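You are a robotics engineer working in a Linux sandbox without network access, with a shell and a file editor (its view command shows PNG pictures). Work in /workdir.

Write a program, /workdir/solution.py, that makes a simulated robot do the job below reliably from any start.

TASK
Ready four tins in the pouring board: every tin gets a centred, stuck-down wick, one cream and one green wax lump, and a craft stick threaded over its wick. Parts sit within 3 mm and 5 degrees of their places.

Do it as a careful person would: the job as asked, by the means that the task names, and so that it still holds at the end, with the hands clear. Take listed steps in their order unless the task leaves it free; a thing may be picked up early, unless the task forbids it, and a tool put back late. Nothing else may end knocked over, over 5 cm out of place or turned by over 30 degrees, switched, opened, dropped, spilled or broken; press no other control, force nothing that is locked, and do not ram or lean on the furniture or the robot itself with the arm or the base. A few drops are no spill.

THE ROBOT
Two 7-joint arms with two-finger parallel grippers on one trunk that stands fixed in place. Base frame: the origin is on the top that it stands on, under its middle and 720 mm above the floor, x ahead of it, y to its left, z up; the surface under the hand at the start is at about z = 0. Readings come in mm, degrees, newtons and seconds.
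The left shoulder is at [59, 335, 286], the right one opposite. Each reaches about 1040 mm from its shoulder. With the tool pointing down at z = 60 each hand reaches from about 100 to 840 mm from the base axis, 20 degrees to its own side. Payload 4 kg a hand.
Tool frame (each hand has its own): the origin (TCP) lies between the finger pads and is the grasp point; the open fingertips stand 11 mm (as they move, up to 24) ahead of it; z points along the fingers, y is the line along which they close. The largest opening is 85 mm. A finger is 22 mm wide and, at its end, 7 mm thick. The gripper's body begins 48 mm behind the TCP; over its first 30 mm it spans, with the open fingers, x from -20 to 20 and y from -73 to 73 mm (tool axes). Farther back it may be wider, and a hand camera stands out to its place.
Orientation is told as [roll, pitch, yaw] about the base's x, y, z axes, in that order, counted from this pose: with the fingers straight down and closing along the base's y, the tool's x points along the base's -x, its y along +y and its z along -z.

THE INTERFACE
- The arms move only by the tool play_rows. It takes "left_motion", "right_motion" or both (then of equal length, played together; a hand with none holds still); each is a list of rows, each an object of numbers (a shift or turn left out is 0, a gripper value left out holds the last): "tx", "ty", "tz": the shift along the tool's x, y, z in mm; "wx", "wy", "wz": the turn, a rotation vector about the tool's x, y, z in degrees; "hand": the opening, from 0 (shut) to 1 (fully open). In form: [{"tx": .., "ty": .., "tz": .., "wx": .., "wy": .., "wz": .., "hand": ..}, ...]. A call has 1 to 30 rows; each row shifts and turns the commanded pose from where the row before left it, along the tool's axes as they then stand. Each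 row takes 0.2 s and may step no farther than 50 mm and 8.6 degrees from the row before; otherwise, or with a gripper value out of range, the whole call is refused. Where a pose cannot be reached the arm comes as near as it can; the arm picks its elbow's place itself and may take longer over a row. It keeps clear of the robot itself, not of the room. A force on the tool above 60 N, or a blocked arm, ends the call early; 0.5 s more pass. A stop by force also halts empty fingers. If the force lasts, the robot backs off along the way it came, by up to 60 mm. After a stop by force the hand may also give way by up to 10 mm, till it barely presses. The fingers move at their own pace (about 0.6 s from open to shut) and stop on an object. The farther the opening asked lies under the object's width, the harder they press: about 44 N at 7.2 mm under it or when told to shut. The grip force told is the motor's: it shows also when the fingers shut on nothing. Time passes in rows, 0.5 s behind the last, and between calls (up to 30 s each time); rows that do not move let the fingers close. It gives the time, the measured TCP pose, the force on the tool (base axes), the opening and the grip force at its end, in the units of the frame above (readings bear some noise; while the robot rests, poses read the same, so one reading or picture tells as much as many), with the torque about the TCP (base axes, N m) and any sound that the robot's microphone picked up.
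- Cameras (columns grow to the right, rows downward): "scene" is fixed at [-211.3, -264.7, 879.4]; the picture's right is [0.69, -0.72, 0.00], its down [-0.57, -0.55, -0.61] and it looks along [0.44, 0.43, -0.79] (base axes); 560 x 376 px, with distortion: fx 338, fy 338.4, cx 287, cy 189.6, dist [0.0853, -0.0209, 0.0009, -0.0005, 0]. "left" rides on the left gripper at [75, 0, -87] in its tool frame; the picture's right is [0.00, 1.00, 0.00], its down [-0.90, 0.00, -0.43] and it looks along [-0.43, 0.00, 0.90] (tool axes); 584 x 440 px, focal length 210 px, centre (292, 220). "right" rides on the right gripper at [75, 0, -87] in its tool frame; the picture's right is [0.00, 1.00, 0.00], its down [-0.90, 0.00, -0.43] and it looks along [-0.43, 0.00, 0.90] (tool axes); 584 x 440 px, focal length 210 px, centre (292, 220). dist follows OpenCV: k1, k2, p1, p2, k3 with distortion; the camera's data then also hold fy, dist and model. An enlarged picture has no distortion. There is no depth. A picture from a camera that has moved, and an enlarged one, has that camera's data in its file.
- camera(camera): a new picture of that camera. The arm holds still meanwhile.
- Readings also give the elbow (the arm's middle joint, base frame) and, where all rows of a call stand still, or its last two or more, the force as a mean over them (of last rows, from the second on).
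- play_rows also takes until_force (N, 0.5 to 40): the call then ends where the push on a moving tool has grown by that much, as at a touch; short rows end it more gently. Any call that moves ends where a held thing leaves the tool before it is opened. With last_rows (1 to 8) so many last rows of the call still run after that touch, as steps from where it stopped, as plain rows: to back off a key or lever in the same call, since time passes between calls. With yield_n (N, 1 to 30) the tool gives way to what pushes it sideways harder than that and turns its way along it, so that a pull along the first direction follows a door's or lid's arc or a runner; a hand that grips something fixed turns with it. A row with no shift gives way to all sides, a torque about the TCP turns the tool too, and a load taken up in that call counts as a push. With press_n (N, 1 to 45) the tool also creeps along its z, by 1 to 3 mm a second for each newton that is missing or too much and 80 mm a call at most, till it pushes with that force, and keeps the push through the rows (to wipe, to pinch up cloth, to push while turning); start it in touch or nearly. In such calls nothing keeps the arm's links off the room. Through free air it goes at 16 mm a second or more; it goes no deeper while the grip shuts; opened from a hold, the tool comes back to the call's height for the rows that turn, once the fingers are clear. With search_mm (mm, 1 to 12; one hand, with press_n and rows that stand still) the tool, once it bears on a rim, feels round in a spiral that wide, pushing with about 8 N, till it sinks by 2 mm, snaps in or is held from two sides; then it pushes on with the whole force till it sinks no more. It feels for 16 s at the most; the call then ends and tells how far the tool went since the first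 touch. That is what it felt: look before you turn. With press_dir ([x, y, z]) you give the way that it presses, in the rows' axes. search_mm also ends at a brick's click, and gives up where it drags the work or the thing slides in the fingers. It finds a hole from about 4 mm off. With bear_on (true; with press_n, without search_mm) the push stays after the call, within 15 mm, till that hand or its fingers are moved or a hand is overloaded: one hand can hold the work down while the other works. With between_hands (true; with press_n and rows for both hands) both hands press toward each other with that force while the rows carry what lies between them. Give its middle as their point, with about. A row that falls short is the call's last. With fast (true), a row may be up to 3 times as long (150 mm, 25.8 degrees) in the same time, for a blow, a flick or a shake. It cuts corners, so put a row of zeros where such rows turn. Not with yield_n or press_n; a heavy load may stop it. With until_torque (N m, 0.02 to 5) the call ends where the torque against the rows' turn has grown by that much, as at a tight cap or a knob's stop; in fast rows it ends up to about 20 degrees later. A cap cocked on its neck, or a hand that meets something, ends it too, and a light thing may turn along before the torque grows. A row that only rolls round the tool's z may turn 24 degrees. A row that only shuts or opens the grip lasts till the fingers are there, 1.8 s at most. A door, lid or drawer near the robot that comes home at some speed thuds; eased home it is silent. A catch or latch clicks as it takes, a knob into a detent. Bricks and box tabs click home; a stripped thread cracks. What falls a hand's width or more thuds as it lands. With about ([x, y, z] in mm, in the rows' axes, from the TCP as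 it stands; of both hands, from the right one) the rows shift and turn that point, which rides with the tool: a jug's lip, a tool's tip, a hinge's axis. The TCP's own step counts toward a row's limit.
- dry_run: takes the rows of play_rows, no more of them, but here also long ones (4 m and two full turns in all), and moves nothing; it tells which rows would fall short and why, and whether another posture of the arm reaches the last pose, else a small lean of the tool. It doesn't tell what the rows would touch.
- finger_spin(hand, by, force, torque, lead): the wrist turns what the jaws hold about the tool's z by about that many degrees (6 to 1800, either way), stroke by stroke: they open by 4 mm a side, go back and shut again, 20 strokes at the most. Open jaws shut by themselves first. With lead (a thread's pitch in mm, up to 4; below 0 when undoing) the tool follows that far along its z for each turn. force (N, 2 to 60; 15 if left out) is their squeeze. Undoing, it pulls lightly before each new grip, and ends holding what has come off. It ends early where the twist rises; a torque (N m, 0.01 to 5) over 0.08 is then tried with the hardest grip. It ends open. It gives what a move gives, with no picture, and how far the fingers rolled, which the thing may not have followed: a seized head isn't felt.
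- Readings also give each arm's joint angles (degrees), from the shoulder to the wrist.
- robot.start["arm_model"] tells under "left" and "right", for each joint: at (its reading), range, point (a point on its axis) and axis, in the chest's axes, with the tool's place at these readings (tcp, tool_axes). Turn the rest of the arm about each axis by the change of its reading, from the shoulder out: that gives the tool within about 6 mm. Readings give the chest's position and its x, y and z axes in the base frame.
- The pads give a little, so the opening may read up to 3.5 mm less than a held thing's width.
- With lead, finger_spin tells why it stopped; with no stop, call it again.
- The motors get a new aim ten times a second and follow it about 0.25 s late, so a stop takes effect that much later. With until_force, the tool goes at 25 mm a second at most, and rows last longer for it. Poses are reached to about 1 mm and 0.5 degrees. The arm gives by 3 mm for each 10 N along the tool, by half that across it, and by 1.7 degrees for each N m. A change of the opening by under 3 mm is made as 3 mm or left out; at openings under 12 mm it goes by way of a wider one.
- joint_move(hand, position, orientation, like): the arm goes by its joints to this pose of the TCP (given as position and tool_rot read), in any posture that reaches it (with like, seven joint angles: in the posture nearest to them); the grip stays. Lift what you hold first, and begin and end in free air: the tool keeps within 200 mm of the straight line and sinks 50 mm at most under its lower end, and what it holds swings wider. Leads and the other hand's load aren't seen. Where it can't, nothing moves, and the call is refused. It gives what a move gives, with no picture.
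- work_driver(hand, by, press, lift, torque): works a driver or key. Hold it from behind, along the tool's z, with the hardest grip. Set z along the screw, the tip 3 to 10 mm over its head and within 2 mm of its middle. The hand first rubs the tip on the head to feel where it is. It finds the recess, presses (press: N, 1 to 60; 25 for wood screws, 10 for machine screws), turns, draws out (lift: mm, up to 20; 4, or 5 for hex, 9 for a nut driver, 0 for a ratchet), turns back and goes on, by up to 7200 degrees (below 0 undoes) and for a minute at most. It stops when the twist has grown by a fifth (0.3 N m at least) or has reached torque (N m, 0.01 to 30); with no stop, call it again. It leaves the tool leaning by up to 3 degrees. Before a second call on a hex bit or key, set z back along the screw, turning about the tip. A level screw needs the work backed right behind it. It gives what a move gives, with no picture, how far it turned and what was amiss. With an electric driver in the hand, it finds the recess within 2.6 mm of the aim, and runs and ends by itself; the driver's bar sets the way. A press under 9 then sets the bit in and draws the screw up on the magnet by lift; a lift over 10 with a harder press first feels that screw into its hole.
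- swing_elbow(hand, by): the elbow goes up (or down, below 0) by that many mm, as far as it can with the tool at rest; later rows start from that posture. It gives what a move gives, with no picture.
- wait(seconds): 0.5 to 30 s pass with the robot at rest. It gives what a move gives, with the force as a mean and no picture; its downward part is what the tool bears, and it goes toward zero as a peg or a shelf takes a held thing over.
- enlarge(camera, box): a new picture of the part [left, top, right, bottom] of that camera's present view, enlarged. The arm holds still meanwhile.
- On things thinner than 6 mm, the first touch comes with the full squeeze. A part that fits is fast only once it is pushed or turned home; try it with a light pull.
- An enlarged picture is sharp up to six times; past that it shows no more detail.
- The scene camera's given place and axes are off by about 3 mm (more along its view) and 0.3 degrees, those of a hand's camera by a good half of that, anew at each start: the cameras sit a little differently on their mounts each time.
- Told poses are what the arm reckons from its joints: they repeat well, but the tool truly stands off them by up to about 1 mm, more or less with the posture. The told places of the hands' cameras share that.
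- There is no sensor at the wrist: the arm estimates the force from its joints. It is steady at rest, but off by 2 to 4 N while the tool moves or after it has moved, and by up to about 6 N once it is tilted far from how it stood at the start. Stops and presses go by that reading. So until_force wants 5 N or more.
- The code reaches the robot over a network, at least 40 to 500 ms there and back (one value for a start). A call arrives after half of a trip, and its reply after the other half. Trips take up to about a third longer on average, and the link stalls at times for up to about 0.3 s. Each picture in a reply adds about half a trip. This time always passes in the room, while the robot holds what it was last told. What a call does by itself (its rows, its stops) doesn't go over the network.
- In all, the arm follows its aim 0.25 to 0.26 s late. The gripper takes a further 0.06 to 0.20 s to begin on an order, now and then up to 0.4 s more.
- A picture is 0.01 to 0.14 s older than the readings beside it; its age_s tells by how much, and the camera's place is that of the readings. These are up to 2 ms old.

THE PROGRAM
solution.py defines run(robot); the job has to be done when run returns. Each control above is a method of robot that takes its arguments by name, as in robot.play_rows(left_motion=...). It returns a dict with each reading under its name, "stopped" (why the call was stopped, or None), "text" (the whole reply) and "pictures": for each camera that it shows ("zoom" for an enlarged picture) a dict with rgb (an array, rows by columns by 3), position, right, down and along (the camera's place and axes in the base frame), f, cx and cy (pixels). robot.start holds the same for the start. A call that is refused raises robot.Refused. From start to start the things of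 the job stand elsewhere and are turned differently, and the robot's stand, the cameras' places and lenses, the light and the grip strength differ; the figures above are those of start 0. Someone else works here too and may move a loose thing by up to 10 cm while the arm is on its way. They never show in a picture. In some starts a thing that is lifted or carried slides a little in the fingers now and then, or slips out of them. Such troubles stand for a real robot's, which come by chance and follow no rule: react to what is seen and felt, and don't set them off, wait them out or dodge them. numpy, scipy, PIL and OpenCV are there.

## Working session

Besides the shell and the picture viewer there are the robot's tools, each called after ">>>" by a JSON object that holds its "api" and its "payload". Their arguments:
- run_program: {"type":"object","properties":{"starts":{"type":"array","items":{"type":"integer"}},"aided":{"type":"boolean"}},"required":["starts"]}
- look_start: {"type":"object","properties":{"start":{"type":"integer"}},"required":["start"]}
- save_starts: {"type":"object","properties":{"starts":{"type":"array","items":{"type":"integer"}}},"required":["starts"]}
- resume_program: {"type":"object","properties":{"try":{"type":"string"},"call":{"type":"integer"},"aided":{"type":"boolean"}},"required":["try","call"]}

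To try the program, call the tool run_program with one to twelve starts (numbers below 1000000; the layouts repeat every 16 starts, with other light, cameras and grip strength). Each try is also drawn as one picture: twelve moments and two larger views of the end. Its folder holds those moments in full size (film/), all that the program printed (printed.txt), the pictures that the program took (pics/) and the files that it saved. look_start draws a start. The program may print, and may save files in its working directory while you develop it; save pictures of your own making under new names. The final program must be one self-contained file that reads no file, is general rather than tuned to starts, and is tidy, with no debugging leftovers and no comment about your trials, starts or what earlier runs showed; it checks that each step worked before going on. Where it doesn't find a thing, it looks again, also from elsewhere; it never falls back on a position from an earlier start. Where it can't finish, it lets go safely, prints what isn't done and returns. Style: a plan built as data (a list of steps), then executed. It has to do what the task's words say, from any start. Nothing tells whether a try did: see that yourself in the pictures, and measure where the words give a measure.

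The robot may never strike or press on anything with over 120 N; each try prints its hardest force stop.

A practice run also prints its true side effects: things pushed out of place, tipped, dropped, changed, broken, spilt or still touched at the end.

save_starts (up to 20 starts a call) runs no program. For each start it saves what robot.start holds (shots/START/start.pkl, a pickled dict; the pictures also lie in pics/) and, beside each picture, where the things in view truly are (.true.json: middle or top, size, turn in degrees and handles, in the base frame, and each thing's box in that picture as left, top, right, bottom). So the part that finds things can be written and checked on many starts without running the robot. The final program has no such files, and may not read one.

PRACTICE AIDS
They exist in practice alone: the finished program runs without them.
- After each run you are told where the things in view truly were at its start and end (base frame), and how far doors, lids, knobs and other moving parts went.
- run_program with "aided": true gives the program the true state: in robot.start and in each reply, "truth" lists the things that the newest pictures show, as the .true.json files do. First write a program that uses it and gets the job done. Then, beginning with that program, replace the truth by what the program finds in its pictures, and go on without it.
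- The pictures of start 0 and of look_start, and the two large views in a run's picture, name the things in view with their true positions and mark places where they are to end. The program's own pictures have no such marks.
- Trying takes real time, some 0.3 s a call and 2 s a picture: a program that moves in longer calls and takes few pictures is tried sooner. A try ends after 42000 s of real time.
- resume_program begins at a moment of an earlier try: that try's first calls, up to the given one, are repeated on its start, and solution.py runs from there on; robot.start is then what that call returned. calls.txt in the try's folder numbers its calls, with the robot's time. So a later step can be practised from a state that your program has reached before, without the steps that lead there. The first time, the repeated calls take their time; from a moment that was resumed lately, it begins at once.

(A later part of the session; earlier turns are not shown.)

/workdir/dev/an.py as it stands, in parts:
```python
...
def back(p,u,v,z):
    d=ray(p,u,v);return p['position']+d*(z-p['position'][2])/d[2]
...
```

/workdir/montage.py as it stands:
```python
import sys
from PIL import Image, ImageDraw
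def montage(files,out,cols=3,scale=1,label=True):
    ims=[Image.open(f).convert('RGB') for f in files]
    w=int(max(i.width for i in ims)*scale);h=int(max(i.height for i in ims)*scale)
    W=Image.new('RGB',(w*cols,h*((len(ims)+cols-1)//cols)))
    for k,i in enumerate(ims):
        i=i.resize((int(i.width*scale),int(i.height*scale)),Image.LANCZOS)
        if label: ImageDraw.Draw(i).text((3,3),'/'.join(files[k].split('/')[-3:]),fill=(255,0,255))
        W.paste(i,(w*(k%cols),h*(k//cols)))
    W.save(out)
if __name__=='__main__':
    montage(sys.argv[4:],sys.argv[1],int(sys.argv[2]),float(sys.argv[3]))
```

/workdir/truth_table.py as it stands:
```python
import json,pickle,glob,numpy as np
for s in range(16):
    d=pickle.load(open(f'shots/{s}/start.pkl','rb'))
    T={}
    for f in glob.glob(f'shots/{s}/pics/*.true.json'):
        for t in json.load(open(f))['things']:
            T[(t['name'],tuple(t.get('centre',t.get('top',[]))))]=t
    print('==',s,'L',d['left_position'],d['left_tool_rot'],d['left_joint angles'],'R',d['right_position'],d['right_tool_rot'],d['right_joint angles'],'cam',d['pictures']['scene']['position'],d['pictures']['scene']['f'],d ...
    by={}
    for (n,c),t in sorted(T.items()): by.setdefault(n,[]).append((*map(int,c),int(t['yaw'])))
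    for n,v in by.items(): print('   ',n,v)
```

View /workdir/pics/m.png

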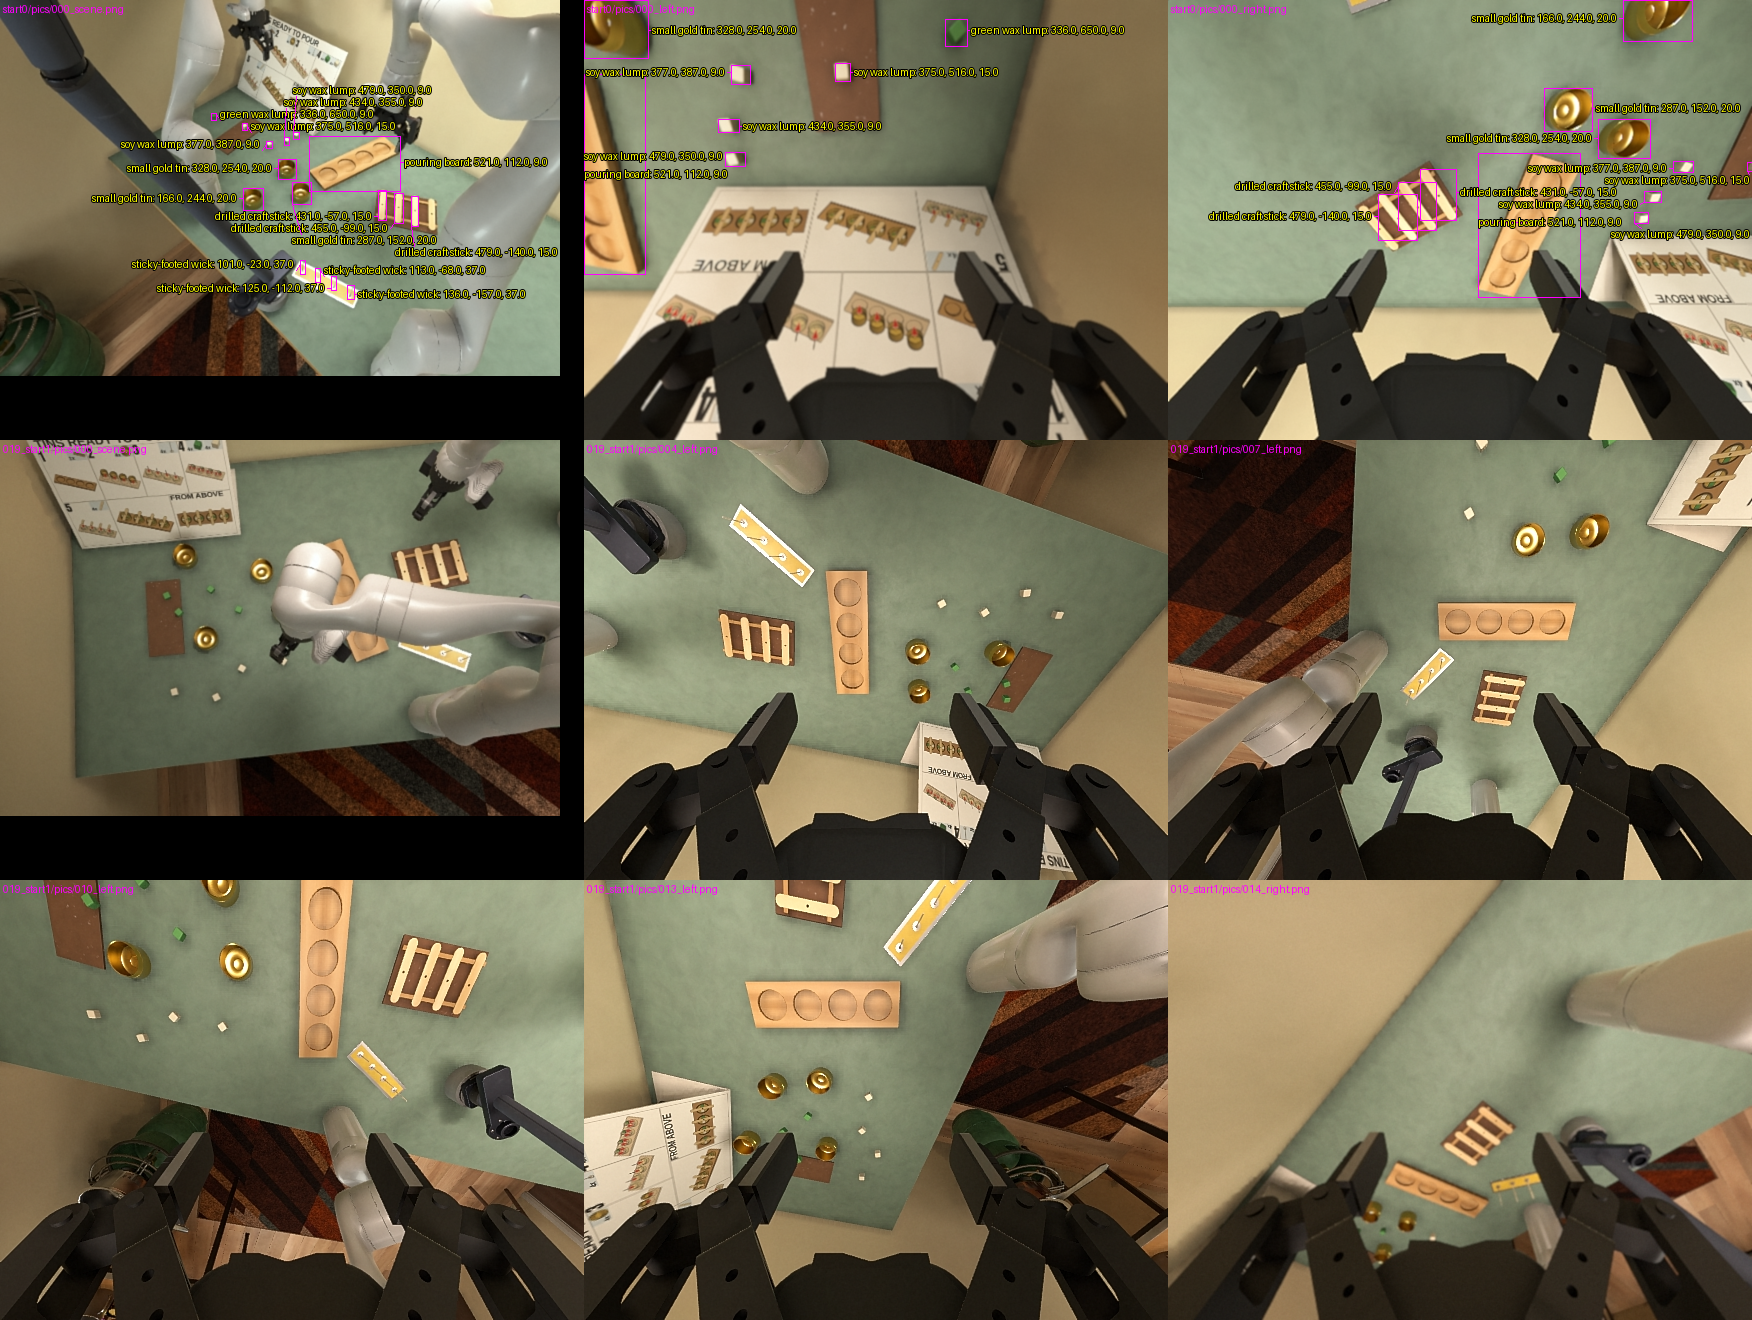

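```bash
cd /workdir && python3 montage.py pics/m.png 4 0.75 $(ls runs/004_start4/pics/*.png | tail -n +4 | head -20)
```

```text
(no output)
```

View /workdir/pics/m.png

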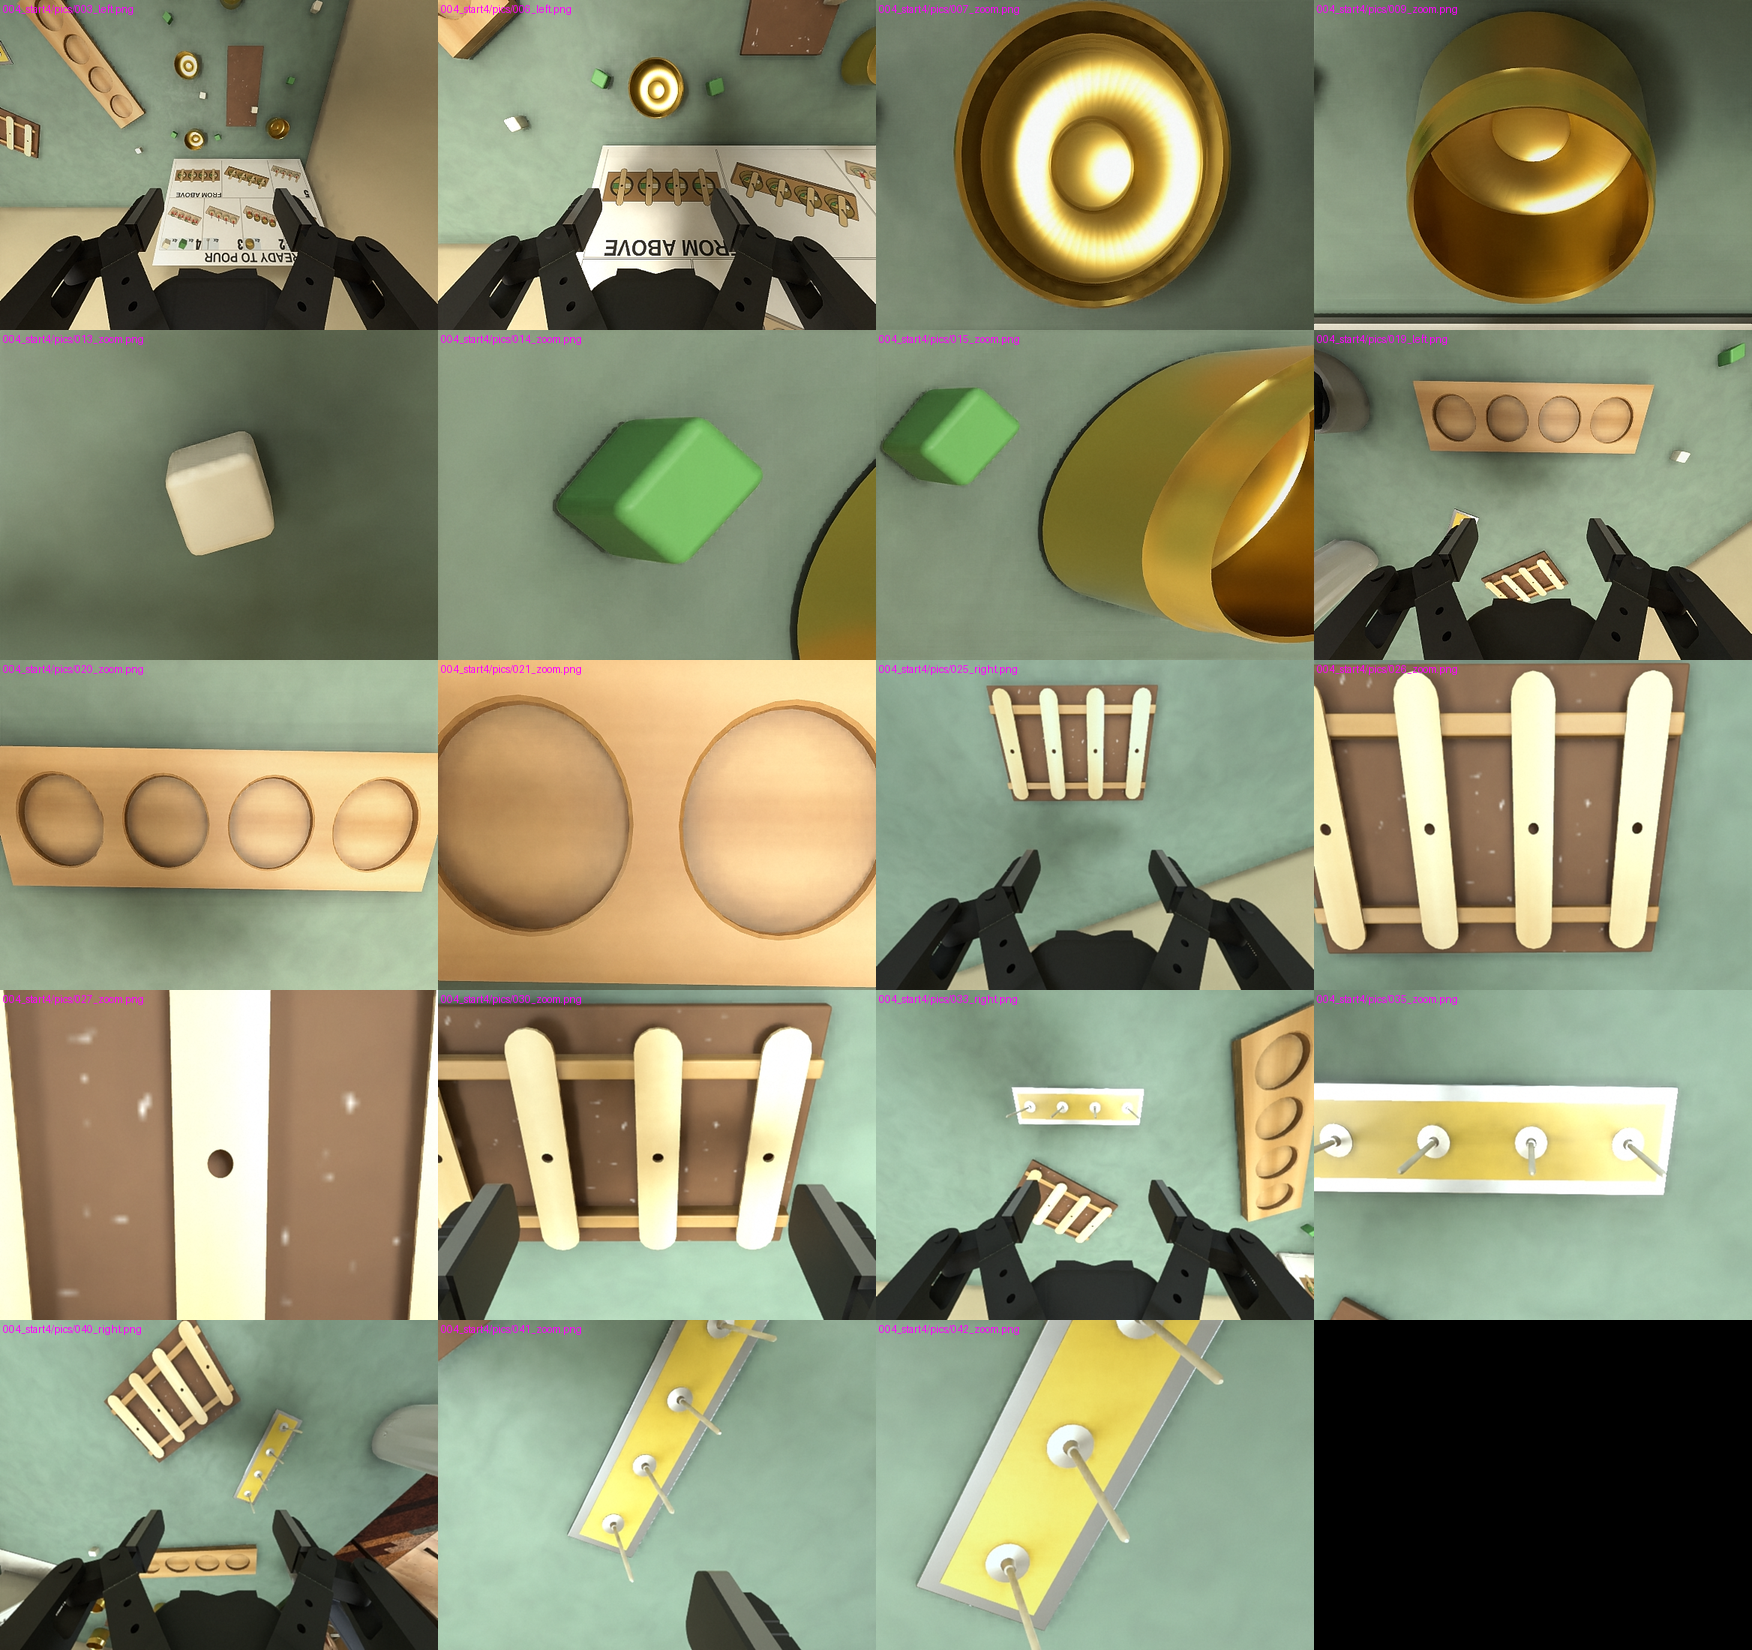

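```bash
cd /workdir && cat runs/004_start4/pics/007_zoom.json; echo; cat runs/004_start4/pics/006_left.json; echo; python3 -c "
import pickle
d=pickle.load(open('shots/0/start.pkl','rb'))
print(d.keys()); print(d['arm_model']['left']); p=d['pictures']['left']; print({k:v for k,v in p.items() if k!='rgb'})
"; cat runs/019_start1/calls.txt | cut -c1-220 | head -20; cat dev/e12.py
```

```text
{"position": [459.9, 376.6, 219.0], "right": [-0.0008, 1.0, -0.001], "down": [0.9024, 0.0011, 0.431], "along": [0.431, -0.0005, -0.9024], "f": 1047.3, "cx": 295.5, "cy": 719.5, "age_s": 0.091}
{"position": [460.0, 376.5, 218.8], "right": [-0.0009, 1.0, -0.001], "down": [0.9024, 0.0011, 0.4309], "along": [0.4309, -0.0005, -0.9024], "f": 209.5, "cx": 292.0, "cy": 220.0, "age_s": 0.116}
dict_keys(['stopped', 'text', 'time', 'left_position', 'left_tool_rot', 'left_contact_force', 'left_torque', 'left_opening', 'left_finger_force', 'left_joint angles', 'left_elbow', 'right_position', 'right_tool_rot', 'right_contact_force', 'right_torque', 'right_opening', 'right_finger_force', 'right_joint angles', 'right_elbow', 'chest position', 'chest axes', 'pictures', 'arm_model'])
{'at': [-7.51, 30.27, 32.85, 82.34, -16.69, 72.24, -138.13], 'range': [[-175.0, 175.0], [-126.0, 126.0], [-175.0, 175.0], [2.0, 145.0], [-175.0, 175.0], [-117.0, 117.0], [-175.0, 175.0]], 'point': [[60.0, 330.0, -128.3], [59.3, 335.3, 0.0], [163.6, 355.5, 181.7], [272.4, 364.5, 361.7], [423.9, 492.0, 296.5], [499.2, 559.2, 264.2], [499.3, 559.2, 96.7]], 'axis': [[0.0, 0.0, -1.0], [-0.1307, 0.9914, 0.0], [0.4998, 0.0659, 0.8637], [-0.5742, 0.7717, 0.2734], [0.7093, 0.6357, -0.3046], [-0.6675, 0.7446, -0.0001], [0.0004, 0.0002, -1.0]], 'slides': [False, False, False, False, False, False, False], 'tcp': [499.4, 559.2, -45.3],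 'tool_axes': [[-1.0, 0.0, -0.0004], [0.0, 1.0, 0.0002], [0.0004, 0.0002, -1.0]]}
{'position': array([423.5, 559.5, 327.6]), 'right': array([-8.e-04,  1.e+00, -8.e-04]), 'down': array([0.9022, 0.0011, 0.4313]), 'along': array([ 4.313e-01, -4.000e-04, -9.022e-01]), 'f': 209.5, 'cx': 292.0, 'cy': 220.0, 'age_s': 0.021}
1 9.9 s joint_move
2 12.6 s joint_move
3 12.6 s camera
4 18.0 s joint_move
5 18.1 s camera
6 23.4 s joint_move
7 23.5 s camera
8 28.8 s joint_move
9 28.9 s camera
10 29.0 s camera
    t=np.array([520.5,70.5])
    def T(n): 
        return min([q for q in x.st['truth'] if n in q['name']],key=lambda q:np.linalg.norm(np.array(q['centre'][:2])-t))
    def R(rs,**kw): x.st=robot.play_rows(left_motion=rs,**kw)
    def Q(rs,**kw): x.st=robot.play_rows(right_motion=rs,**kw)
    x.zoom(L,292,150,3);R([{}])
    O={'hand':.16}
    def touch(n=12): R([{'tz':1}]*n,until_force=6);return x.st['left_position'][2]
    def p1(): z=touch();R([{'tz':2},{},{},{},{},O]);return z
    def p2(): z=touch();R([O]);return z
    def p3(): z=touch();R([{'tz':2},{},{},{},{'tz':-2},{},{},O]);return z
    def p4(): z=touch();R([{'tz':5}]+[{}]*15+[O]);return z
    def p6():
        p2();R([{'hand':.07}]);R([{'tz':15}]*3);z=touch();R([{'tz':1.5},{},{},{},{},{'tz':-3}]);return z
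    def p7(): x.go(L,[*t,75.8],down(-140));z=x.st['left_position'][2];R([O]+[{}]*10);return z
    for k in range(5):
      for f in (p1,p2,p3,p4,p6,p7):
        b=T('wick')
        if b['tilt']>8: print('fell');return
        x.go(L,[*b['centre'][:2],120],down(-140));x.go(L,[*b['centre'][:2],75],down(-140));R([{'hand':0}]+[{'tz':-1}]*5+[{'tz':-10}])
        x.go(L,[*t,85],down(-140));x.go(L,[*t,80],down(-140));z=f();R([{'tz':-40}]*3)
        x.go(L,[*t,200],down(-140))
        Q([{'tx':34.6,'tz':-20}]*2+[{'wz':15}]*4+[{}]*2);a,b=T('tin'),T('wick')
        d=np.linalg.norm(np.array(a['centre'])-b['centre'])
        print(f.__name__,z,'STUCK' if d<19 and abs(a['tilt']-b['tilt'])<3 else 'free',a['tilt'],b['tilt'])
        Q([{'wz':-15}]*4+[{'tx':-34.6,'tz':20}]*2)
```

>>> {"api": "save_starts", "payload": {"starts": [16,17,20,27,36]}}

```text
shots/16: start.pkl, pics/000_scene.true.json, pics/000_right.true.json, pics/000_left.true.json
shots/17: start.pkl, pics/000_scene.true.json, pics/000_right.true.json, pics/000_left.true.json
shots/20: start.pkl, pics/000_scene.true.json, pics/000_right.true.json, pics/000_left.true.json
shots/27: start.pkl, pics/000_scene.true.json, pics/000_right.true.json, pics/000_left.true.json
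shots/36: start.pkl, pics/000_scene.true.json, pics/000_right.true.json, pics/000_left.true.json
```

```bash
cd /workdir && sed 's/for s in range(16)/for s in (16,20,27,36)/' truth_table.py > /tmp/t.py && python3 /tmp/t.py | cut -c1-230 | grep -v -e lump -e stick
mkdir -p src && cat > src/00_head.py <<'EOF'
"""Ready four candle tins in the pouring board.

Lengths are in mm, angles in degrees and forces in N. A pose is a 4 x 4 matrix in
the base frame. A thing's own frame has its origin in the middle of its underside.
"""
import itertools
from collections import namedtuple
from dataclasses import dataclass

import cv2
import numpy as np
from scipy.spatial.transform import Rotation

EOF
cat > src/10_geometry.py <<'EOF'

class Trouble(Exception):
    """A step did not work out."""


# ------------------------------------------------------------------ geometry

def spin(axis, degrees):
    """Rotations about x, y or z (0, 1, 2) for an array of angles."""
    angle = np.radians(degrees)
    i, j = (axis + 1) % 3, (axis + 2) % 3
    matrix = np.zeros(np.shape(angle) + (3, 3))
    matrix[..., axis, axis] = 1
    matrix[..., i, i] = matrix[..., j, j] = np.cos(angle)
    matrix[..., j, i] = np.sin(angle)
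    matrix[..., i, j] = -np.sin(angle)
    return matrix


def frame(rotation, origin):
    matrix = np.eye(4)
    matrix[:3, :3], matrix[:3, 3] = rotation, origin
    return matrix


def pose(x=0.0, y=0.0, z=0.0, yaw=0.0, pitch=0.0, roll=0.0):
    return frame(spin(2, yaw) @ spin(1, pitch) @ spin(0, roll), (x, y, z))


def twisted(twist):
    """The pose for a shift and a rotation vector, given as six numbers."""
    return frame(cv2.Rodrigues(np.radians(twist[3:]))[0], twist[:3])


def twist_of(matrix):
    turn = Rotation.from_matrix(matrix[:3, :3]).as_rotvec(degrees=True)
    return np.concatenate([matrix[:3, 3], turn])


def inverse(matrix):
    return frame(matrix[:3, :3].T, -matrix[:3, :3].T @ matrix[:3, 3])


def carry(matrix, points):
    """Points of a frame, told in the frame in which that one is given."""
    return np.asarray(points, float) @ matrix[:3, :3].T + matrix[:3, 3]


def raised(matrix, height):
    return pose(z=height) @ matrix


def heading(matrix):
    return np.degrees(np.arctan2(matrix[1, 0], matrix[0, 0]))


def lean(matrix):
    """The angle between a frame's z axis and the plumb line."""
    return np.degrees(np.arccos(min(1.0, abs(matrix[2, 2]))))


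def wrapped(angle, period=360.0):
    return (angle + period / 2) % period - period / 2


def apart(first, second):
    """The distance between two poses, seen from above."""
    return float(np.hypot(*(first[:2, 3] - second[:2, 3])))


def length(vectors):
    return np.linalg.norm(vectors, axis=-1)


def unit(vectors):
    return vectors / np.maximum(length(vectors), 1e-9)[..., None]


# An upright obstacle: a rectangle grown by a radius, whose -x face may lean back.
Block = namedtuple("Block", "x y yaw half_x half_y radius top slope", defaults=[0.0])


def block_gaps(spheres, blocks):
    """For sets of spheres (..., n, 4), the least distance to any of the blocks."""
    x, y, yaw, half_x, half_y, radius, top, slope = np.array(blocks, float).T
    dx, dy, z = spheres[..., :1] - x, spheres[..., 1:2] - y, spheres[..., 2:3]
    cos, sin = np.cos(np.radians(yaw)), np.sin(np.radians(yaw))
    along = dx * cos + dy * sin
    out_x = np.maximum(along - half_x, (slope * z - along - half_x) / np.hypot(1, slope))
    out_y = np.abs(dy * cos - dx * sin) - half_y

    def joined(a, b):
        return np.where((a > 0) & (b > 0), np.hypot(a, b), np.maximum(a, b))

    gaps = joined(joined(out_x, out_y) - radius, z - top) - spheres[..., 3:]
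    return gaps.min(axis=(-1, -2))


def sphere_gaps(spheres, others):
    """For sets of spheres (..., n, 4), the least distance to any of the others (m, 4)."""
    gaps = length(spheres[..., None, :3] - others[:, :3]) - spheres[..., 3:] - others[:, 3]
    return gaps.min(axis=(-1, -2))

EOF
cat > src/20_kinematics.py <<'EOF'

# ------------------------------------------------------------------ the arms' build

UPPER_ARM, FOREARM, WRIST_TO_TCP = 420.8, 314.4, 309.5
SHOULDERS = {"left": (60.0, 330.0, 286.0), "right": (60.0, -330.0, 286.0)}
JOINT_SIGNS = {"left": (-1, 1, 1, 1, 1, 1, 1), "right": (1, 1, -1, 1, -1, 1, -1)}
JOINT_LOW = np.array([-170.0, -120.0, -170.0, 12.0, -170.0, -115.0, -168.0])
JOINT_HIGH = np.array([170.0, 120.0, 170.0, 144.3, 170.0, 115.0, 168.0])
UPPER_ARM_ROLLS = np.array([0.0, 20.0, -20.0, 40.0, -40.0, 60.0, -60.0])
WIDEST = 85.0
FINGERS_DOWN = pose(roll=180)
TOLD_ZERO = pose(pitch=180)
CAMERA_MOUNT = pose(75.0, 0.0, -87.5, pitch=-25.5) @ pose(yaw=90)
ROBOT_POSTS = [Block(0, 0, 0, 0, 0, 80, 150), Block(0, 0, 0, 0, 0, 45, 3000)]


def fingertip(opening):
    """How far the fingertips stand ahead of the TCP."""
    return np.sqrt(57.15 ** 2 - (opening / 2 - 6) ** 2) - 32.95


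def hand_spheres(opening):
    """Spheres (x, y, z, radius) in the tool frame that fill the gripper and its camera."""
    tip, pad = fingertip(opening), opening / 2
    finger = [(x, pad + 3.5, tip - back, 4.5) for x in (-7, 0, 7) for back in (4, 14, 24, 34)]
    finger += [(0, pad + 7, tip - back, 8) for back in (13, 23, 33, 43)]
    finger += [(0, pad + 12, tip - 54, 17), (0, 30 + pad * 0.62, -38, 17),
               (0, 46 + pad * 0.28, -55, 18), (0, 42, -78, 22), (0, 14, -68, 22)]
    mirrored = [(x, -y, z, radius) for x, y, z, radius in finger]
    body = [(0, 0, -92, 40), (0, 0, -122, 42), (0, 0, -155, 45), (-35, 0, -105, 29),
            (77, 0, -100, 29), (50, 0, -118, 26), (52, 24, -165, 27), (52, -24, -165, 27)]
    return np.array(finger + mirrored + body, float)


class Linkage:
    """The kinematics of one arm: a ball joint at the shoulder and at the wrist, and an elbow."""

    def __init__(self, side):
        self.shoulder = np.array(SHOULDERS[side])
        self.signs = np.array(JOINT_SIGNS[side])

    def chain(self, joints):
        """The elbow, the wrist, the TCP and the tool's axes for postures (..., 7)."""
        q = np.moveaxis(joints * self.signs, -1, 0)
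        upper = spin(2, q[0]) @ spin(1, q[1])
        fore = upper @ spin(2, q[2]) @ spin(1, q[3])
        axes = fore @ spin(2, q[4]) @ spin(1, q[5]) @ spin(2, q[6] + 180)
        elbow = self.shoulder + UPPER_ARM * upper[..., 2]
        wrist = elbow + FOREARM * fore[..., 2]
        return elbow, wrist, wrist + WRIST_TO_TCP * axes[..., 2], axes

    def tool(self, joints):
        _, _, tcp, axes = self.chain(joints)
        return frame(axes, tcp)

    def postures(self, tool, rolls=UPPER_ARM_ROLLS):
        """A posture for each roll of the upper arm and each way of the wrist; NaN if none."""
        reach = tool[:3, 3] - WRIST_TO_TCP * tool[:3, 2] - self.shoulder
        roll = np.radians(np.tile(rolls, 2)) * self.signs[2]
        way = np.repeat([1.0, -1.0], len(rolls))
        with np.errstate(invalid="ignore"):
            bend = np.arccos((reach @ reach - UPPER_ARM ** 2 - FOREARM ** 2)
                             / (2 * UPPER_ARM * FOREARM)) + 0 * roll
            out, aside = FOREARM * np.sin(bend) * [np.cos(roll), np.sin(roll)]
            up = UPPER_ARM + FOREARM * np.cos(bend)
            dip = np.arccos(reach[2] / np.hypot(out, up)) - np.arctan2(out, up)
        swing = (np.arctan2(reach[1], reach[0])
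                 - np.arctan2(aside, out * np.cos(dip) + up * np.sin(dip)))
        inner = np.degrees([swing, dip, roll, bend])
        fore = spin(2, inner[0]) @ spin(1, inner[1]) @ spin(2, inner[2]) @ spin(1, inner[3])
        rest = fore.transpose(0, 2, 1) @ tool[:3, :3] @ spin(2, 180)
        outer = np.degrees([np.arctan2(way * rest[:, 1, 2], way * rest[:, 0, 2]),
                            way * np.arccos(np.clip(rest[:, 2, 2], -1, 1)),
                            np.arctan2(way * rest[:, 2, 1], -way * rest[:, 2, 0])])
        joints = wrapped(np.vstack([inner, outer]).T * self.signs)
        joints[~np.all((joints >= JOINT_LOW) & (joints <= JOINT_HIGH), axis=1)] = np.nan
        return joints

    def spheres(self, joints, hand):
        """The spheres that fill the hand, and those of the links, for postures (n, 7)."""
        elbow, wrist, tcp, axes = self.chain(joints)
        centres = tcp[:, None] + hand[:, :3] @ axes.transpose(0, 2, 1)

        def filled(points, radii):
            radii = np.broadcast_to(radii, points.shape[:2])
            return np.concatenate([points, radii[..., None]], axis=2)

        def between(start, end, shares):
            return end[:, None] + (start - end)[:, None] * np.array(shares)[:, None]

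        links = np.concatenate([between(self.shoulder, elbow, np.linspace(0, 0.6, 6)),
                                between(elbow, wrist, np.linspace(0, 0.84, 6)),
                                between(tcp, wrist, [0.13, 0.26, 0.39])], axis=1)
        return np.concatenate([filled(centres, hand[:, 3]), filled(links, 52.0)], axis=1)


def awkwardness(joints):
    """How far postures (..., 7) are from those in which straight moves go best."""
    near_limit = np.maximum(0, np.abs(joints) - [140, 100, 140, 138, 120, 100, 140]).sum(axis=-1)
    stretched = np.maximum(0, 35 - joints[..., 3])
    straight_wrist = np.maximum(0, 18 - np.abs(joints[..., 5]))
    return 1.5 * np.abs(joints[..., 2]) + 3 * near_limit + 3 * stretched + 6 * straight_wrist

EOF
cat > /tmp/t.py <<'EOF'
import pickle
exec(''.join(open(f'/workdir/src/{n}.py').read() for n in ('00_head','10_geometry','20_kinematics')))
for s in range(16):
    d=pickle.load(open(f'/workdir/shots/{s}/start.pkl','rb'))
    out=[]
    for h in ('left','right'):
        L=Linkage(h);q=np.array(d[h+'_joint angles']);T=L.tool(q)
        e=T[:3,3]-d[h+'_position']
        v=T[:2,3]-L.shoulder[:2];az=np.degrees(np.arctan2(v[1],v[0]))
        G=pose(*L.shoulder[:2],yaw=az)@pose(260,0,450,yaw=0)@FINGERS_DOWN
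        g=L.postures(G)[0]; assert np.allclose(L.tool(g),G,atol=1e-6)
        g[6]=q[6]
        P=np.linspace(q,g,21);el,w,t,ax=L.chain(P)
        line=np.linspace(t[0],t[-1],21)
        out.append(f'{h} e={np.abs(e).max():.1f} az={az:.0f} dev={length(t-line).max():.0f} sink={t[0,2]-t[:,2].min():.0f} rmax={length(t[:,:2]-L.shoulder[:2]).max()-length(v):.0f} tilt={np.degrees(np.arccos(-ax[:,2,2].max())):.0f}')
    print(s,*out)
print(g)
EOF
python3 /tmp/t.py
```

```text
== 16 L [450.0, 453.4, 329.0] [0.0, 0.1, -0.1] [6.3, 14.5, 31.7, 87.4, -7.6, 80.3, -154.1] R [375.9, 9.3, 345.0] [0.1, 0.1, 0.0] [48.0, 20.9, 2.0, 73.6, -0.9, 85.6, 133.9] cam [ -82.3 -269.8  951.4] 314.4 209.5 209.5 [0.0, -0.2, 2
    pouring board [(521, 112, 9, -15)]
    small gold tin [(133, 421, 20, -128), (166, 244, 20, 22), (287, 152, 20, -23), (328, 254, 20, -51)]
== 20 L [421.8, 447.0, 293.2] [0.0, 0.0, 0.0] [8.5, 11.6, 32.6, 97.6, -6.5, 72.6, -154.4] R [373.9, 34.5, 269.5] [0.0, 0.0, 0.2] [49.2, 25.2, 0.2, 80.9, -0.1, 73.9, 131.2] cam [-279.5 -362.8  830. ] 411.0 209.5 209.5 [-0.1, -0.2, 
    pouring board [(268, 118, 9, 30)]
    small gold tin [(271, 369, 20, 113), (427, 622, 20, -131), (461, 376, 20, 91)]
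== 27 L [474.6, 409.8, 295.7] [0.0, 0.0, 0.0] [36.8, 28.9, 74.9, 90.7, -28.1, 82.1, -139.7] R [451.8, -82.1, 324.6] [0.0, 0.0, 0.1] [20.2, 22.5, -18.4, 76.3, 7.0, 82.3, 141.9] cam [ -27.4  182.2 1164.2] 461.0 209.5 209.5 [-0.1, -0
    pouring board [(278, 37, 9, -5)]
    small gold tin [(17, 498, 20, 26), (49, 208, 20, -166), (281, 163, 20, -16), (287, 257, 20, 129)]
== 36 L [435.8, 451.1, 300.2] [0.1, -0.1, 0.0] [33.8, 22.9, 74.0, 94.9, -22.4, 79.2, -136.7] R [371.9, 55.9, 260.5] [0.0, 0.0, 0.0] [50.9, 27.6, 0.1, 78.9, 0.0, 73.5, 129.1] cam [-223.2  372.3 1438.2] 496.7 209.5 209.5 [-0.1, 0.1,
    pouring board [(268, 118, 9, 30)]
    small gold tin [(127, 478, 20, 42), (271, 369, 20, 113), (461, 376, 20, 91)]
0 left e=5.3 az=28 dev=19 sink=0 rmax=0 tilt=5 right e=1.6 az=45 dev=13 sink=0 rmax=0 tilt=0
1 left e=9.2 az=15 dev=6 sink=0 rmax=0 tilt=3 right e=1.5 az=46 dev=19 sink=0 rmax=0 tilt=0
2 left e=1.5 az=40 dev=16 sink=0 rmax=0 tilt=0 right e=1.3 az=48 dev=14 sink=0 rmax=0 tilt=0
3 left e=3.5 az=38 dev=15 sink=0 rmax=0 tilt=2 right e=1.1 az=46 dev=15 sink=0 rmax=0 tilt=0
4 left e=8.4 az=23 dev=7 sink=0 rmax=0 tilt=3 right e=1.3 az=47 dev=14 sink=0 rmax=0 tilt=0
5 left e=6.5 az=30 dev=8 sink=0 rmax=0 tilt=3 right e=1.5 az=51 dev=20 sink=0 rmax=0 tilt=0
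6 left e=6.1 az=-30 dev=13 sink=0 rmax=0 tilt=4 right e=10.5 az=21 dev=10 sink=0 rmax=0 tilt=6
7 left e=12.2 az=20 dev=16 sink=0 rmax=0 tilt=7 right e=1.2 az=48 dev=18 sink=0 rmax=0 tilt=0
8 left e=18.0 az=-13 dev=46 sink=12 rmax=0 tilt=16 right e=7.2 az=28 dev=16 sink=0 rmax=0 tilt=5
9 left e=7.7 az=28 dev=7 sink=0 rmax=0 tilt=2 right e=1.3 az=49 dev=15 sink=0 rmax=0 tilt=1
10 left e=7.8 az=24 dev=10 sink=0 rmax=0 tilt=3 right e=0.9 az=50 dev=17 sink=0 rmax=0 tilt=0
11 left e=10.8 az=9 dev=106 sink=0 rmax=0 tilt=11 right e=4.1 az=34 dev=17 sink=0 rmax=0 tilt=4
12 left e=15.2 az=-5 dev=38 sink=3 rmax=0 tilt=16 right e=2.9 az=39 dev=7 sink=0 rmax=0 tilt=1
13 left e=5.4 az=32 dev=15 sink=0 rmax=0 tilt=5 right e=1.0 az=47 dev=17 sink=0 rmax=0 tilt=0
14 left e=5.3 az=35 dev=9 sink=0 rmax=0 tilt=3 right e=0.9 az=48 dev=17 sink=0 rmax=0 tilt=0
15 left e=5.8 az=32 dev=11 sink=0 rmax=0 tilt=3 right e=1.1 az=47 dev=16 sink=0 rmax=0 tilt=0
[ 46.92678108  -6.74757124   0.          86.55881893   0.
 100.18875231 132.9       ]
```

```bash
cd /workdir && python3 - <<'EOF'
import re
p='/workdir/src/20_kinematics.py';s=open(p).read()
s=s.replace("UPPER_ARM, FOREARM, WRIST_TO_TCP = 420.8, 314.4, 309.5","UPPER_ARM, FOREARM, WRIST_TO_TCP, CRANK = 420.8, 314.4, 309.5, 12.0")
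s=s.replace("""        elbow = self.shoulder + UPPER_ARM * upper[..., 2]
""","""        elbow = self.shoulder + UPPER_ARM * upper[..., 2] + CRANK * (upper[..., 1] - fore[..., 1])
""")
s=s.replace("""        with np.errstate(invalid="ignore"):
            bend = np.arccos((reach @ reach - UPPER_ARM ** 2 - FOREARM ** 2)
                             / (2 * UPPER_ARM * FOREARM)) + 0 * roll
            out, aside = FOREARM * np.sin(bend) * [np.cos(roll), np.sin(roll)]
""","""        cos, sin = np.cos(roll), np.sin(roll)
        excess = reach @ reach - UPPER_ARM ** 2 - FOREARM ** 2 - 2 * CRANK ** 2 * (1 - cos)
        with np.errstate(invalid="ignore"):
            bend = (np.arccos(excess / (2 * FOREARM * np.hypot(UPPER_ARM, CRANK * sin)))
                    + np.arctan2(CRANK * sin, UPPER_ARM))
            out = FOREARM * np.sin(bend) * cos + CRANK * sin
            aside = FOREARM * np.sin(bend) * sin + CRANK * (1 - cos)
""")
open(p,'w').write(s)
EOF
cat >> /tmp/t.py <<'EOF'
for h in ('left','right'):
  L=Linkage(h)
  for g in L.postures(pose(400,0,100,30,20,10)@FINGERS_DOWN):
    if not np.isnan(g[0]): assert np.allclose(L.tool(g),pose(400,0,100,30,20,10)@FINGERS_DOWN,atol=1e-6)
EOF
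python3 /tmp/t.py | cut -c1-16,48-75
```

```text
0 left e=0.9 az=right e=2.1 az=45 dev=13 sin
1 left e=1.0 az=ight e=1.5 az=46 dev=19 sink
2 left e=1.8 az=right e=1.8 az=48 dev=14 sin
3 left e=1.2 az=right e=1.0 az=46 dev=15 sin
4 left e=1.4 az=ight e=1.1 az=47 dev=14 sink
5 left e=0.8 az=ight e=1.4 az=51 dev=20 sink
6 left e=1.1 az= right e=20.6 az=21 dev=10 s
7 left e=1.5 az=right e=1.3 az=48 dev=18 sin
8 left e=1.0 az=16 right e=13.6 az=28 dev=16
9 left e=0.9 az=ight e=2.1 az=49 dev=15 sink
10 left e=1.2 az right e=1.1 az=50 dev=17 si
11 left e=1.2 az1 right e=7.9 az=34 dev=18 s
12 left e=1.0 az6 right e=5.4 az=39 dev=7 si
13 left e=0.6 az right e=0.9 az=47 dev=17 si
14 left e=1.3 az right e=0.9 az=48 dev=17 si
15 left e=0.8 az right e=1.0 az=47 dev=16 si
[ 46.92675555  -81893   0.
 100.18875231 13
```

```bash
cd /workdir && python3 - <<'EOF'
p='/workdir/src/20_kinematics.py';s=open(p).read()
a,b=s.split("class Linkage:")
b=b.replace("CRANK","self.crank").replace("""        self.signs = np.array(JOINT_SIGNS[side])
""","""        self.signs = np.array(JOINT_SIGNS[side])
        self.crank = CRANK * self.signs[2]
""")
open(p,'w').write(a+"class Linkage:"+b)
EOF
python3 /tmp/t.py | grep -o 'e=[0-9.]*' | tr '\n' ' '
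grep -rh -o "the held thing[^\"]\{0,200\}" runs/*/printed.txt | head -2; grep -rh -i "stopped\|push" runs/00[6-8]*/printed.txt | cut -c1-400 | head -5
cat > src/30_arm.py <<'EOF'

# ------------------------------------------------------------------ moving an arm

class Dropped(Trouble):
    """What the hand held has left it."""


class Arm:
    """One arm with its gripper and camera. All that it does keeps clear of the room."""

    def __init__(self, link, room, side):
        self.link, self.room, self.side = link, room, side
        self.linkage = Linkage(side)
        self.partner = None
        self.aim = self.tool
        self.load = np.zeros((0, 4))
        self.mount_error = None

    def reading(self, name):
        return np.array(self.link.latest[f"{self.side}_{name}"], float)

    @property
    def tool(self):
        roll, pitch, yaw = self.reading("tool_rot")
        return pose(*self.reading("position"), yaw, pitch, roll) @ TOLD_ZERO

    @property
    def joints(self):
        return self.reading("joint angles")

    @property
    def opening(self):
        return float(np.clip(self.reading("opening"), 0, WIDEST))

    def body(self):
        return self.linkage.spheres(self.joints[None], hand_spheres(self.opening))[0]

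    def clearance(self, joints, hand, ignore=()):
        """For each posture, the least distance from the arm to anything."""
        spheres = self.linkage.spheres(joints, hand)
        over_table = (spheres[..., 2] - 1.15 * spheres[..., 3]).min(axis=-1) + 4
        return np.minimum.reduce([block_gaps(spheres, self.room.blocks(ignore)), over_table,
                                  sphere_gaps(spheres[:, -23:], self.partner.body()) - 40])

    def posture_for(self, tools, opening, ignore=(), margin=2.0):
        """The best posture, and its cost, from which straight moves lead through these poses."""
        options = np.stack([self.linkage.postures(tool) for tool in tools], axis=1)
        sweep = np.abs(options - options[:, :1]).max(axis=(1, 2))
        costs = awkwardness(options).max(axis=1) + 0.15 * np.abs(options[:, 0] - self.joints).max(1)
        hand = hand_spheres(opening)
        for index in np.argsort(costs)[:4]:
            if sweep[index] < 75:
                gap = self.clearance(path_through(options[index], 2.0), hand, ignore).min()
                if gap > margin:
                    return options[index, 0], costs[index] + 4 * max(0, 15 - gap)
        return None, np.inf

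    def route(self, goal, opening):
        """Postures that lead clear of everything from the present one to the goal."""
        hand = np.vstack([self.load, hand_spheres(opening)])
        ends = np.array([self.joints, goal])
        slack = self.clearance(ends, hand) - 1

        def lifts(joints):
            tool, rolls = self.linkage.tool(joints), joints[2:3]
            inward = unit((self.linkage.shoulder - tool[:3, 3]) * [1, 1, 0])
            found = [self.linkage.postures(pose(*inward * back) @ raised(tool, up), rolls)
                     [int(joints[5] < 0)] for up in (50, 130, 250) for back in (0, up, -up)]
            tucked = [np.array([joints[0], dip, 0, bend, 0, wrist, joints[6]])
                      for dip, bend, wrist in ((-7, 87, 100), (-25, 90, 115))]
            return [joints] + [q for q in found if np.isfinite(q).all()] + tucked

        routes = [np.array([ends[0], first, second, ends[1]])
                  for first, second in itertools.product(lifts(ends[0]), lifts(ends[1]))]
        for route in sorted(routes, key=lambda r: length(np.diff(r[:, :6], axis=0)).sum()):
            path = path_through(route, 3.0)
            tcp = self.linkage.chain(path)[2]
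            needed = np.minimum(25, (slack + 0.1 * length(tcp[:, None] - tcp[[0, -1]])).min(axis=1))
            if np.all(self.clearance(path, hand) >= needed):
                return route
        return None

    def travel(self, tool, posture):
        """Go through free air to a pose."""
        route = self.route(posture, self.opening)
        if route is None:
            raise Trouble(f"the {self.side} arm has no clear way")
        stops = []
        for start, end in zip(route, route[1:]):
            if np.abs(end - start).max() > 0.01:
                stops += self.short_legs(start, end)
        for joints in stops[:-1]:
            self.joint_move(self.linkage.tool(joints), joints)
        self.joint_move(tool, posture)

    def short_legs(self, start, end):
        """Cut a joint move into legs on which the tool keeps near the straight line."""
        tcp = self.linkage.chain(np.linspace(start, end, 9))[2]
        bulge = length(tcp - np.linspace(tcp[0], tcp[-1], 9)).max()
        if bulge < 130 and tcp[:, 2].min() > min(tcp[0, 2], tcp[-1, 2]) - 35:
            return [end]
        middle = (start + end) / 2
        return self.short_legs(start, middle) + self.short_legs(middle, end)

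    def joint_move(self, tool, posture):
        turn = Rotation.from_matrix((tool @ TOLD_ZERO)[:3, :3]).as_euler("xyz", degrees=True)
        self.command("joint_move", tool, hand=self.side, position=tool[:3, 3].tolist(),
                     orientation=turn.tolist(), like=posture.tolist())

    def command(self, name, aim, **arguments):
        """Make a call that moves the arm. Tells whether it ended at a touch that was asked for."""
        stopped = self.link.call(name, **arguments)["stopped"]
        self.aim = self.tool if stopped else aim
        if stopped and "left the tool" in stopped:
            raise Dropped("it slipped out of the fingers")
        if stopped and "until_force" not in arguments:
            raise Trouble(f"the {self.side} arm was stopped: {stopped}")
        if not stopped and length(self.tool[:3, 3] - aim[:3, 3]) > 25:
            self.aim = self.tool
            raise Trouble(f"the {self.side} arm fell short")
        return bool(stopped)

    def move(self, *legs, **options):
        """Play straight legs, each a pose and the step per row, and perhaps an opening."""
        rows, aims = [], [self.aim]
        for goal, step, *opening in legs:
            start = aims[-1]
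            twist = twist_of(inverse(start) @ goal)
            count = int(max(length(twist[:3]) / step, length(twist[3:]) / 7) + 0.999) or 1
            for share in np.arange(1, count + 1) / count:
                aims.append(start @ twisted(twist * share))
                values = twist_of(inverse(aims[-2]) @ aims[-1]).tolist()
                values += [float(width) / WIDEST for width in opening]
                rows.append(dict(zip(("tx", "ty", "tz", "wx", "wy", "wz", "hand"), values)))
        for first in range(0, len(rows), 30):
            motion = {f"{self.side}_motion": rows[first:first + 30]}
            if self.command("play_rows", aims[min(first + 30, len(rows))], **motion, **options):
                return True
        return False

    def grip(self, opening):
        self.move((self.aim, 1, opening))

    def settle(self, goal, point=(0, 0, 20), within=0.25):
        """Work against the joints' friction till a point of the tool stands where it should."""
        for _ in range(5):
            miss = carry(goal, point) - carry(self.tool, point)
            if length(miss * [1, 1, 0.5]) < within:
                return
            self.move((pose(*miss) @ self.aim, 1))

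    def touch(self, depth, force=6.0, step=1.0):
        """Go straight down till something is felt. Tells whether it was."""
        return self.move((raised(self.aim, -depth), step), until_force=force)


def path_through(postures, step):
    """Postures along straight lines in joint space, at most a step of degrees apart."""
    legs = [np.linspace(a, b, int(np.abs(b - a).max() / step) + 1, endpoint=False)
            for a, b in zip(postures, postures[1:])]
    return np.vstack(legs + [postures[-1:]])


class Link:
    """The line to the robot; keeps the latest readings."""

    def __init__(self, robot):
        self.robot = robot
        self.latest = dict(robot.start)

    def call(self, name, **arguments):
        try:
            reply = getattr(self.robot, name)(**arguments)
        except self.robot.Refused as refusal:
            raise Trouble(f"{name} was refused: {refusal}") from refusal
        self.latest.update(reply)
        return reply

EOF
```

```text
e=0.9 e=1.2 e=1.0 e=1.4 e=1.8 e=0.9 e=1.2 e=1.1 e=1.4 e=1.4 e=0.8 e=1.6 e=1.1 e=0.9 e=1.5 e=1.1 e=1.0 e=1.0 e=0.9 e=1.3 e=1.2 e=0.8 e=1.2 e=0.3 e=1.0 e=1.0 e=0.6 e=1.1 e=1.3 e=0.9 e=0.8 e=1.2 the held thing left the tool; the comman [('stops so far', '1, the hardest at 79 N')]
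{'tz': 2} 20 d [  0.1  -0.5 -25.9] [380.5, 280.9, 24.3] [0.0, 0.6, -119.8] [0.1, 0.8, 1.1] 3.8 2.8 stopped in row 15 (left hand): the force on the tool changed by as much as was asked; the commanded pose now lies on the row's line, as far along as the tool got
stopped in row 15 (left hand): the force on the tool changed by as much as was asked; the commanded pose now lies on the row's line, as far along as the tool got
{'tz': 2} 12 [367.6, 174.4, 59.3] [-0.9, 1.1, 1.4] 58.9 42.5 stopped in row 8 (left hand): the force on the tool changed by as much as was asked; the commanded pose now lies on the row's line, as far along as the tool got []
{'tz': 1.5} 12 [367.2, 174.2, 76.2] [-0.2, 0.3, 0.9] 2.4 36.5 stopped in row 5 (left hand): the force on the tool changed by as much as was asked; the commanded pose now lies on the row's line, as far along as the tool got []
{'tz': 2} 12 [367.1, 174.3, 58.7] [-0.9, 2.2, 1.2] 58.9 41.8 stopped in row 9 (le []
```

>>> {"api": "save_starts", "payload": {"starts": [40,41,42,43,44,45,46,47,48,49,50,51,52,53,54,55,56,57,58,59]}}

```text
shots/40: start.pkl, pics/000_scene.true.json, pics/000_right.true.json, pics/000_left.true.json
shots/41: start.pkl, pics/000_scene.true.json, pics/000_right.true.json, pics/000_left.true.json
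shots/42: start.pkl, pics/000_scene.true.json, pics/000_right.true.json, pics/000_left.true.json
shots/43: start.pkl, pics/000_scene.true.json, pics/000_right.true.json, pics/000_left.true.json
shots/44: start.pkl, pics/000_scene.true.json, pics/000_right.true.json, pics/000_left.true.json
shots/45: start.pkl, pics/000_scene.true.json, pics/000_right.true.json, pics/000_left.true.json
shots/46: start.pkl, pics/000_scene.true.json, pics/000_right.true.json, pics/000_left.true.json
shots/47: start.pkl, pics/000_scene.true.json, pics/000_right.true.json, pics/000_left.true.json
shots/48: start.pkl, pics/000_scene.true.json, pics/000_right.true.json, pics/000_left.true.json
shots/49: start.pkl, pics/000_scene.true.json, pics/000_right.true.json, pics/000_left.true.json
shots/50: start.pkl, pics/000_scene.true.json, pics/000_right.true.json, pics/000_left.true.json
shots/51: start.pkl, pics/000_scene.true.json, pics/000_right.true.json, pics/000_left.true.json
shots/52: start.pkl, pics/000_scene.true.json, pics/000_right.true.json, pics/000_left.true.json
shots/53: start.pkl, pics/000_scene.true.json, pics/000_right.true.json, pics/000_left.true.json
shots/54: start.pkl, pics/000_scene.true.json, pics/000_right.true.json, pics/000_left.true.json
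shots/55: start.pkl, pics/000_scene.true.json, pics/000_right.true.json, pics/000_left.true.json
shots/56: start.pkl, pics/000_scene.true.json, pics/000_right.true.json, pics/000_left.true.json
shots/57: start.pkl, pics/000_scene.true.json, pics/000_right.true.json, pics/000_left.true.json
shots/58: start.pkl, pics/000_scene.true.json, pics/000_right.true.json, pics/000_left.true.json
shots/59: start.pkl, pics/000_scene.true.json, pics/000_right.true.json, pics/000_left.true.json
```

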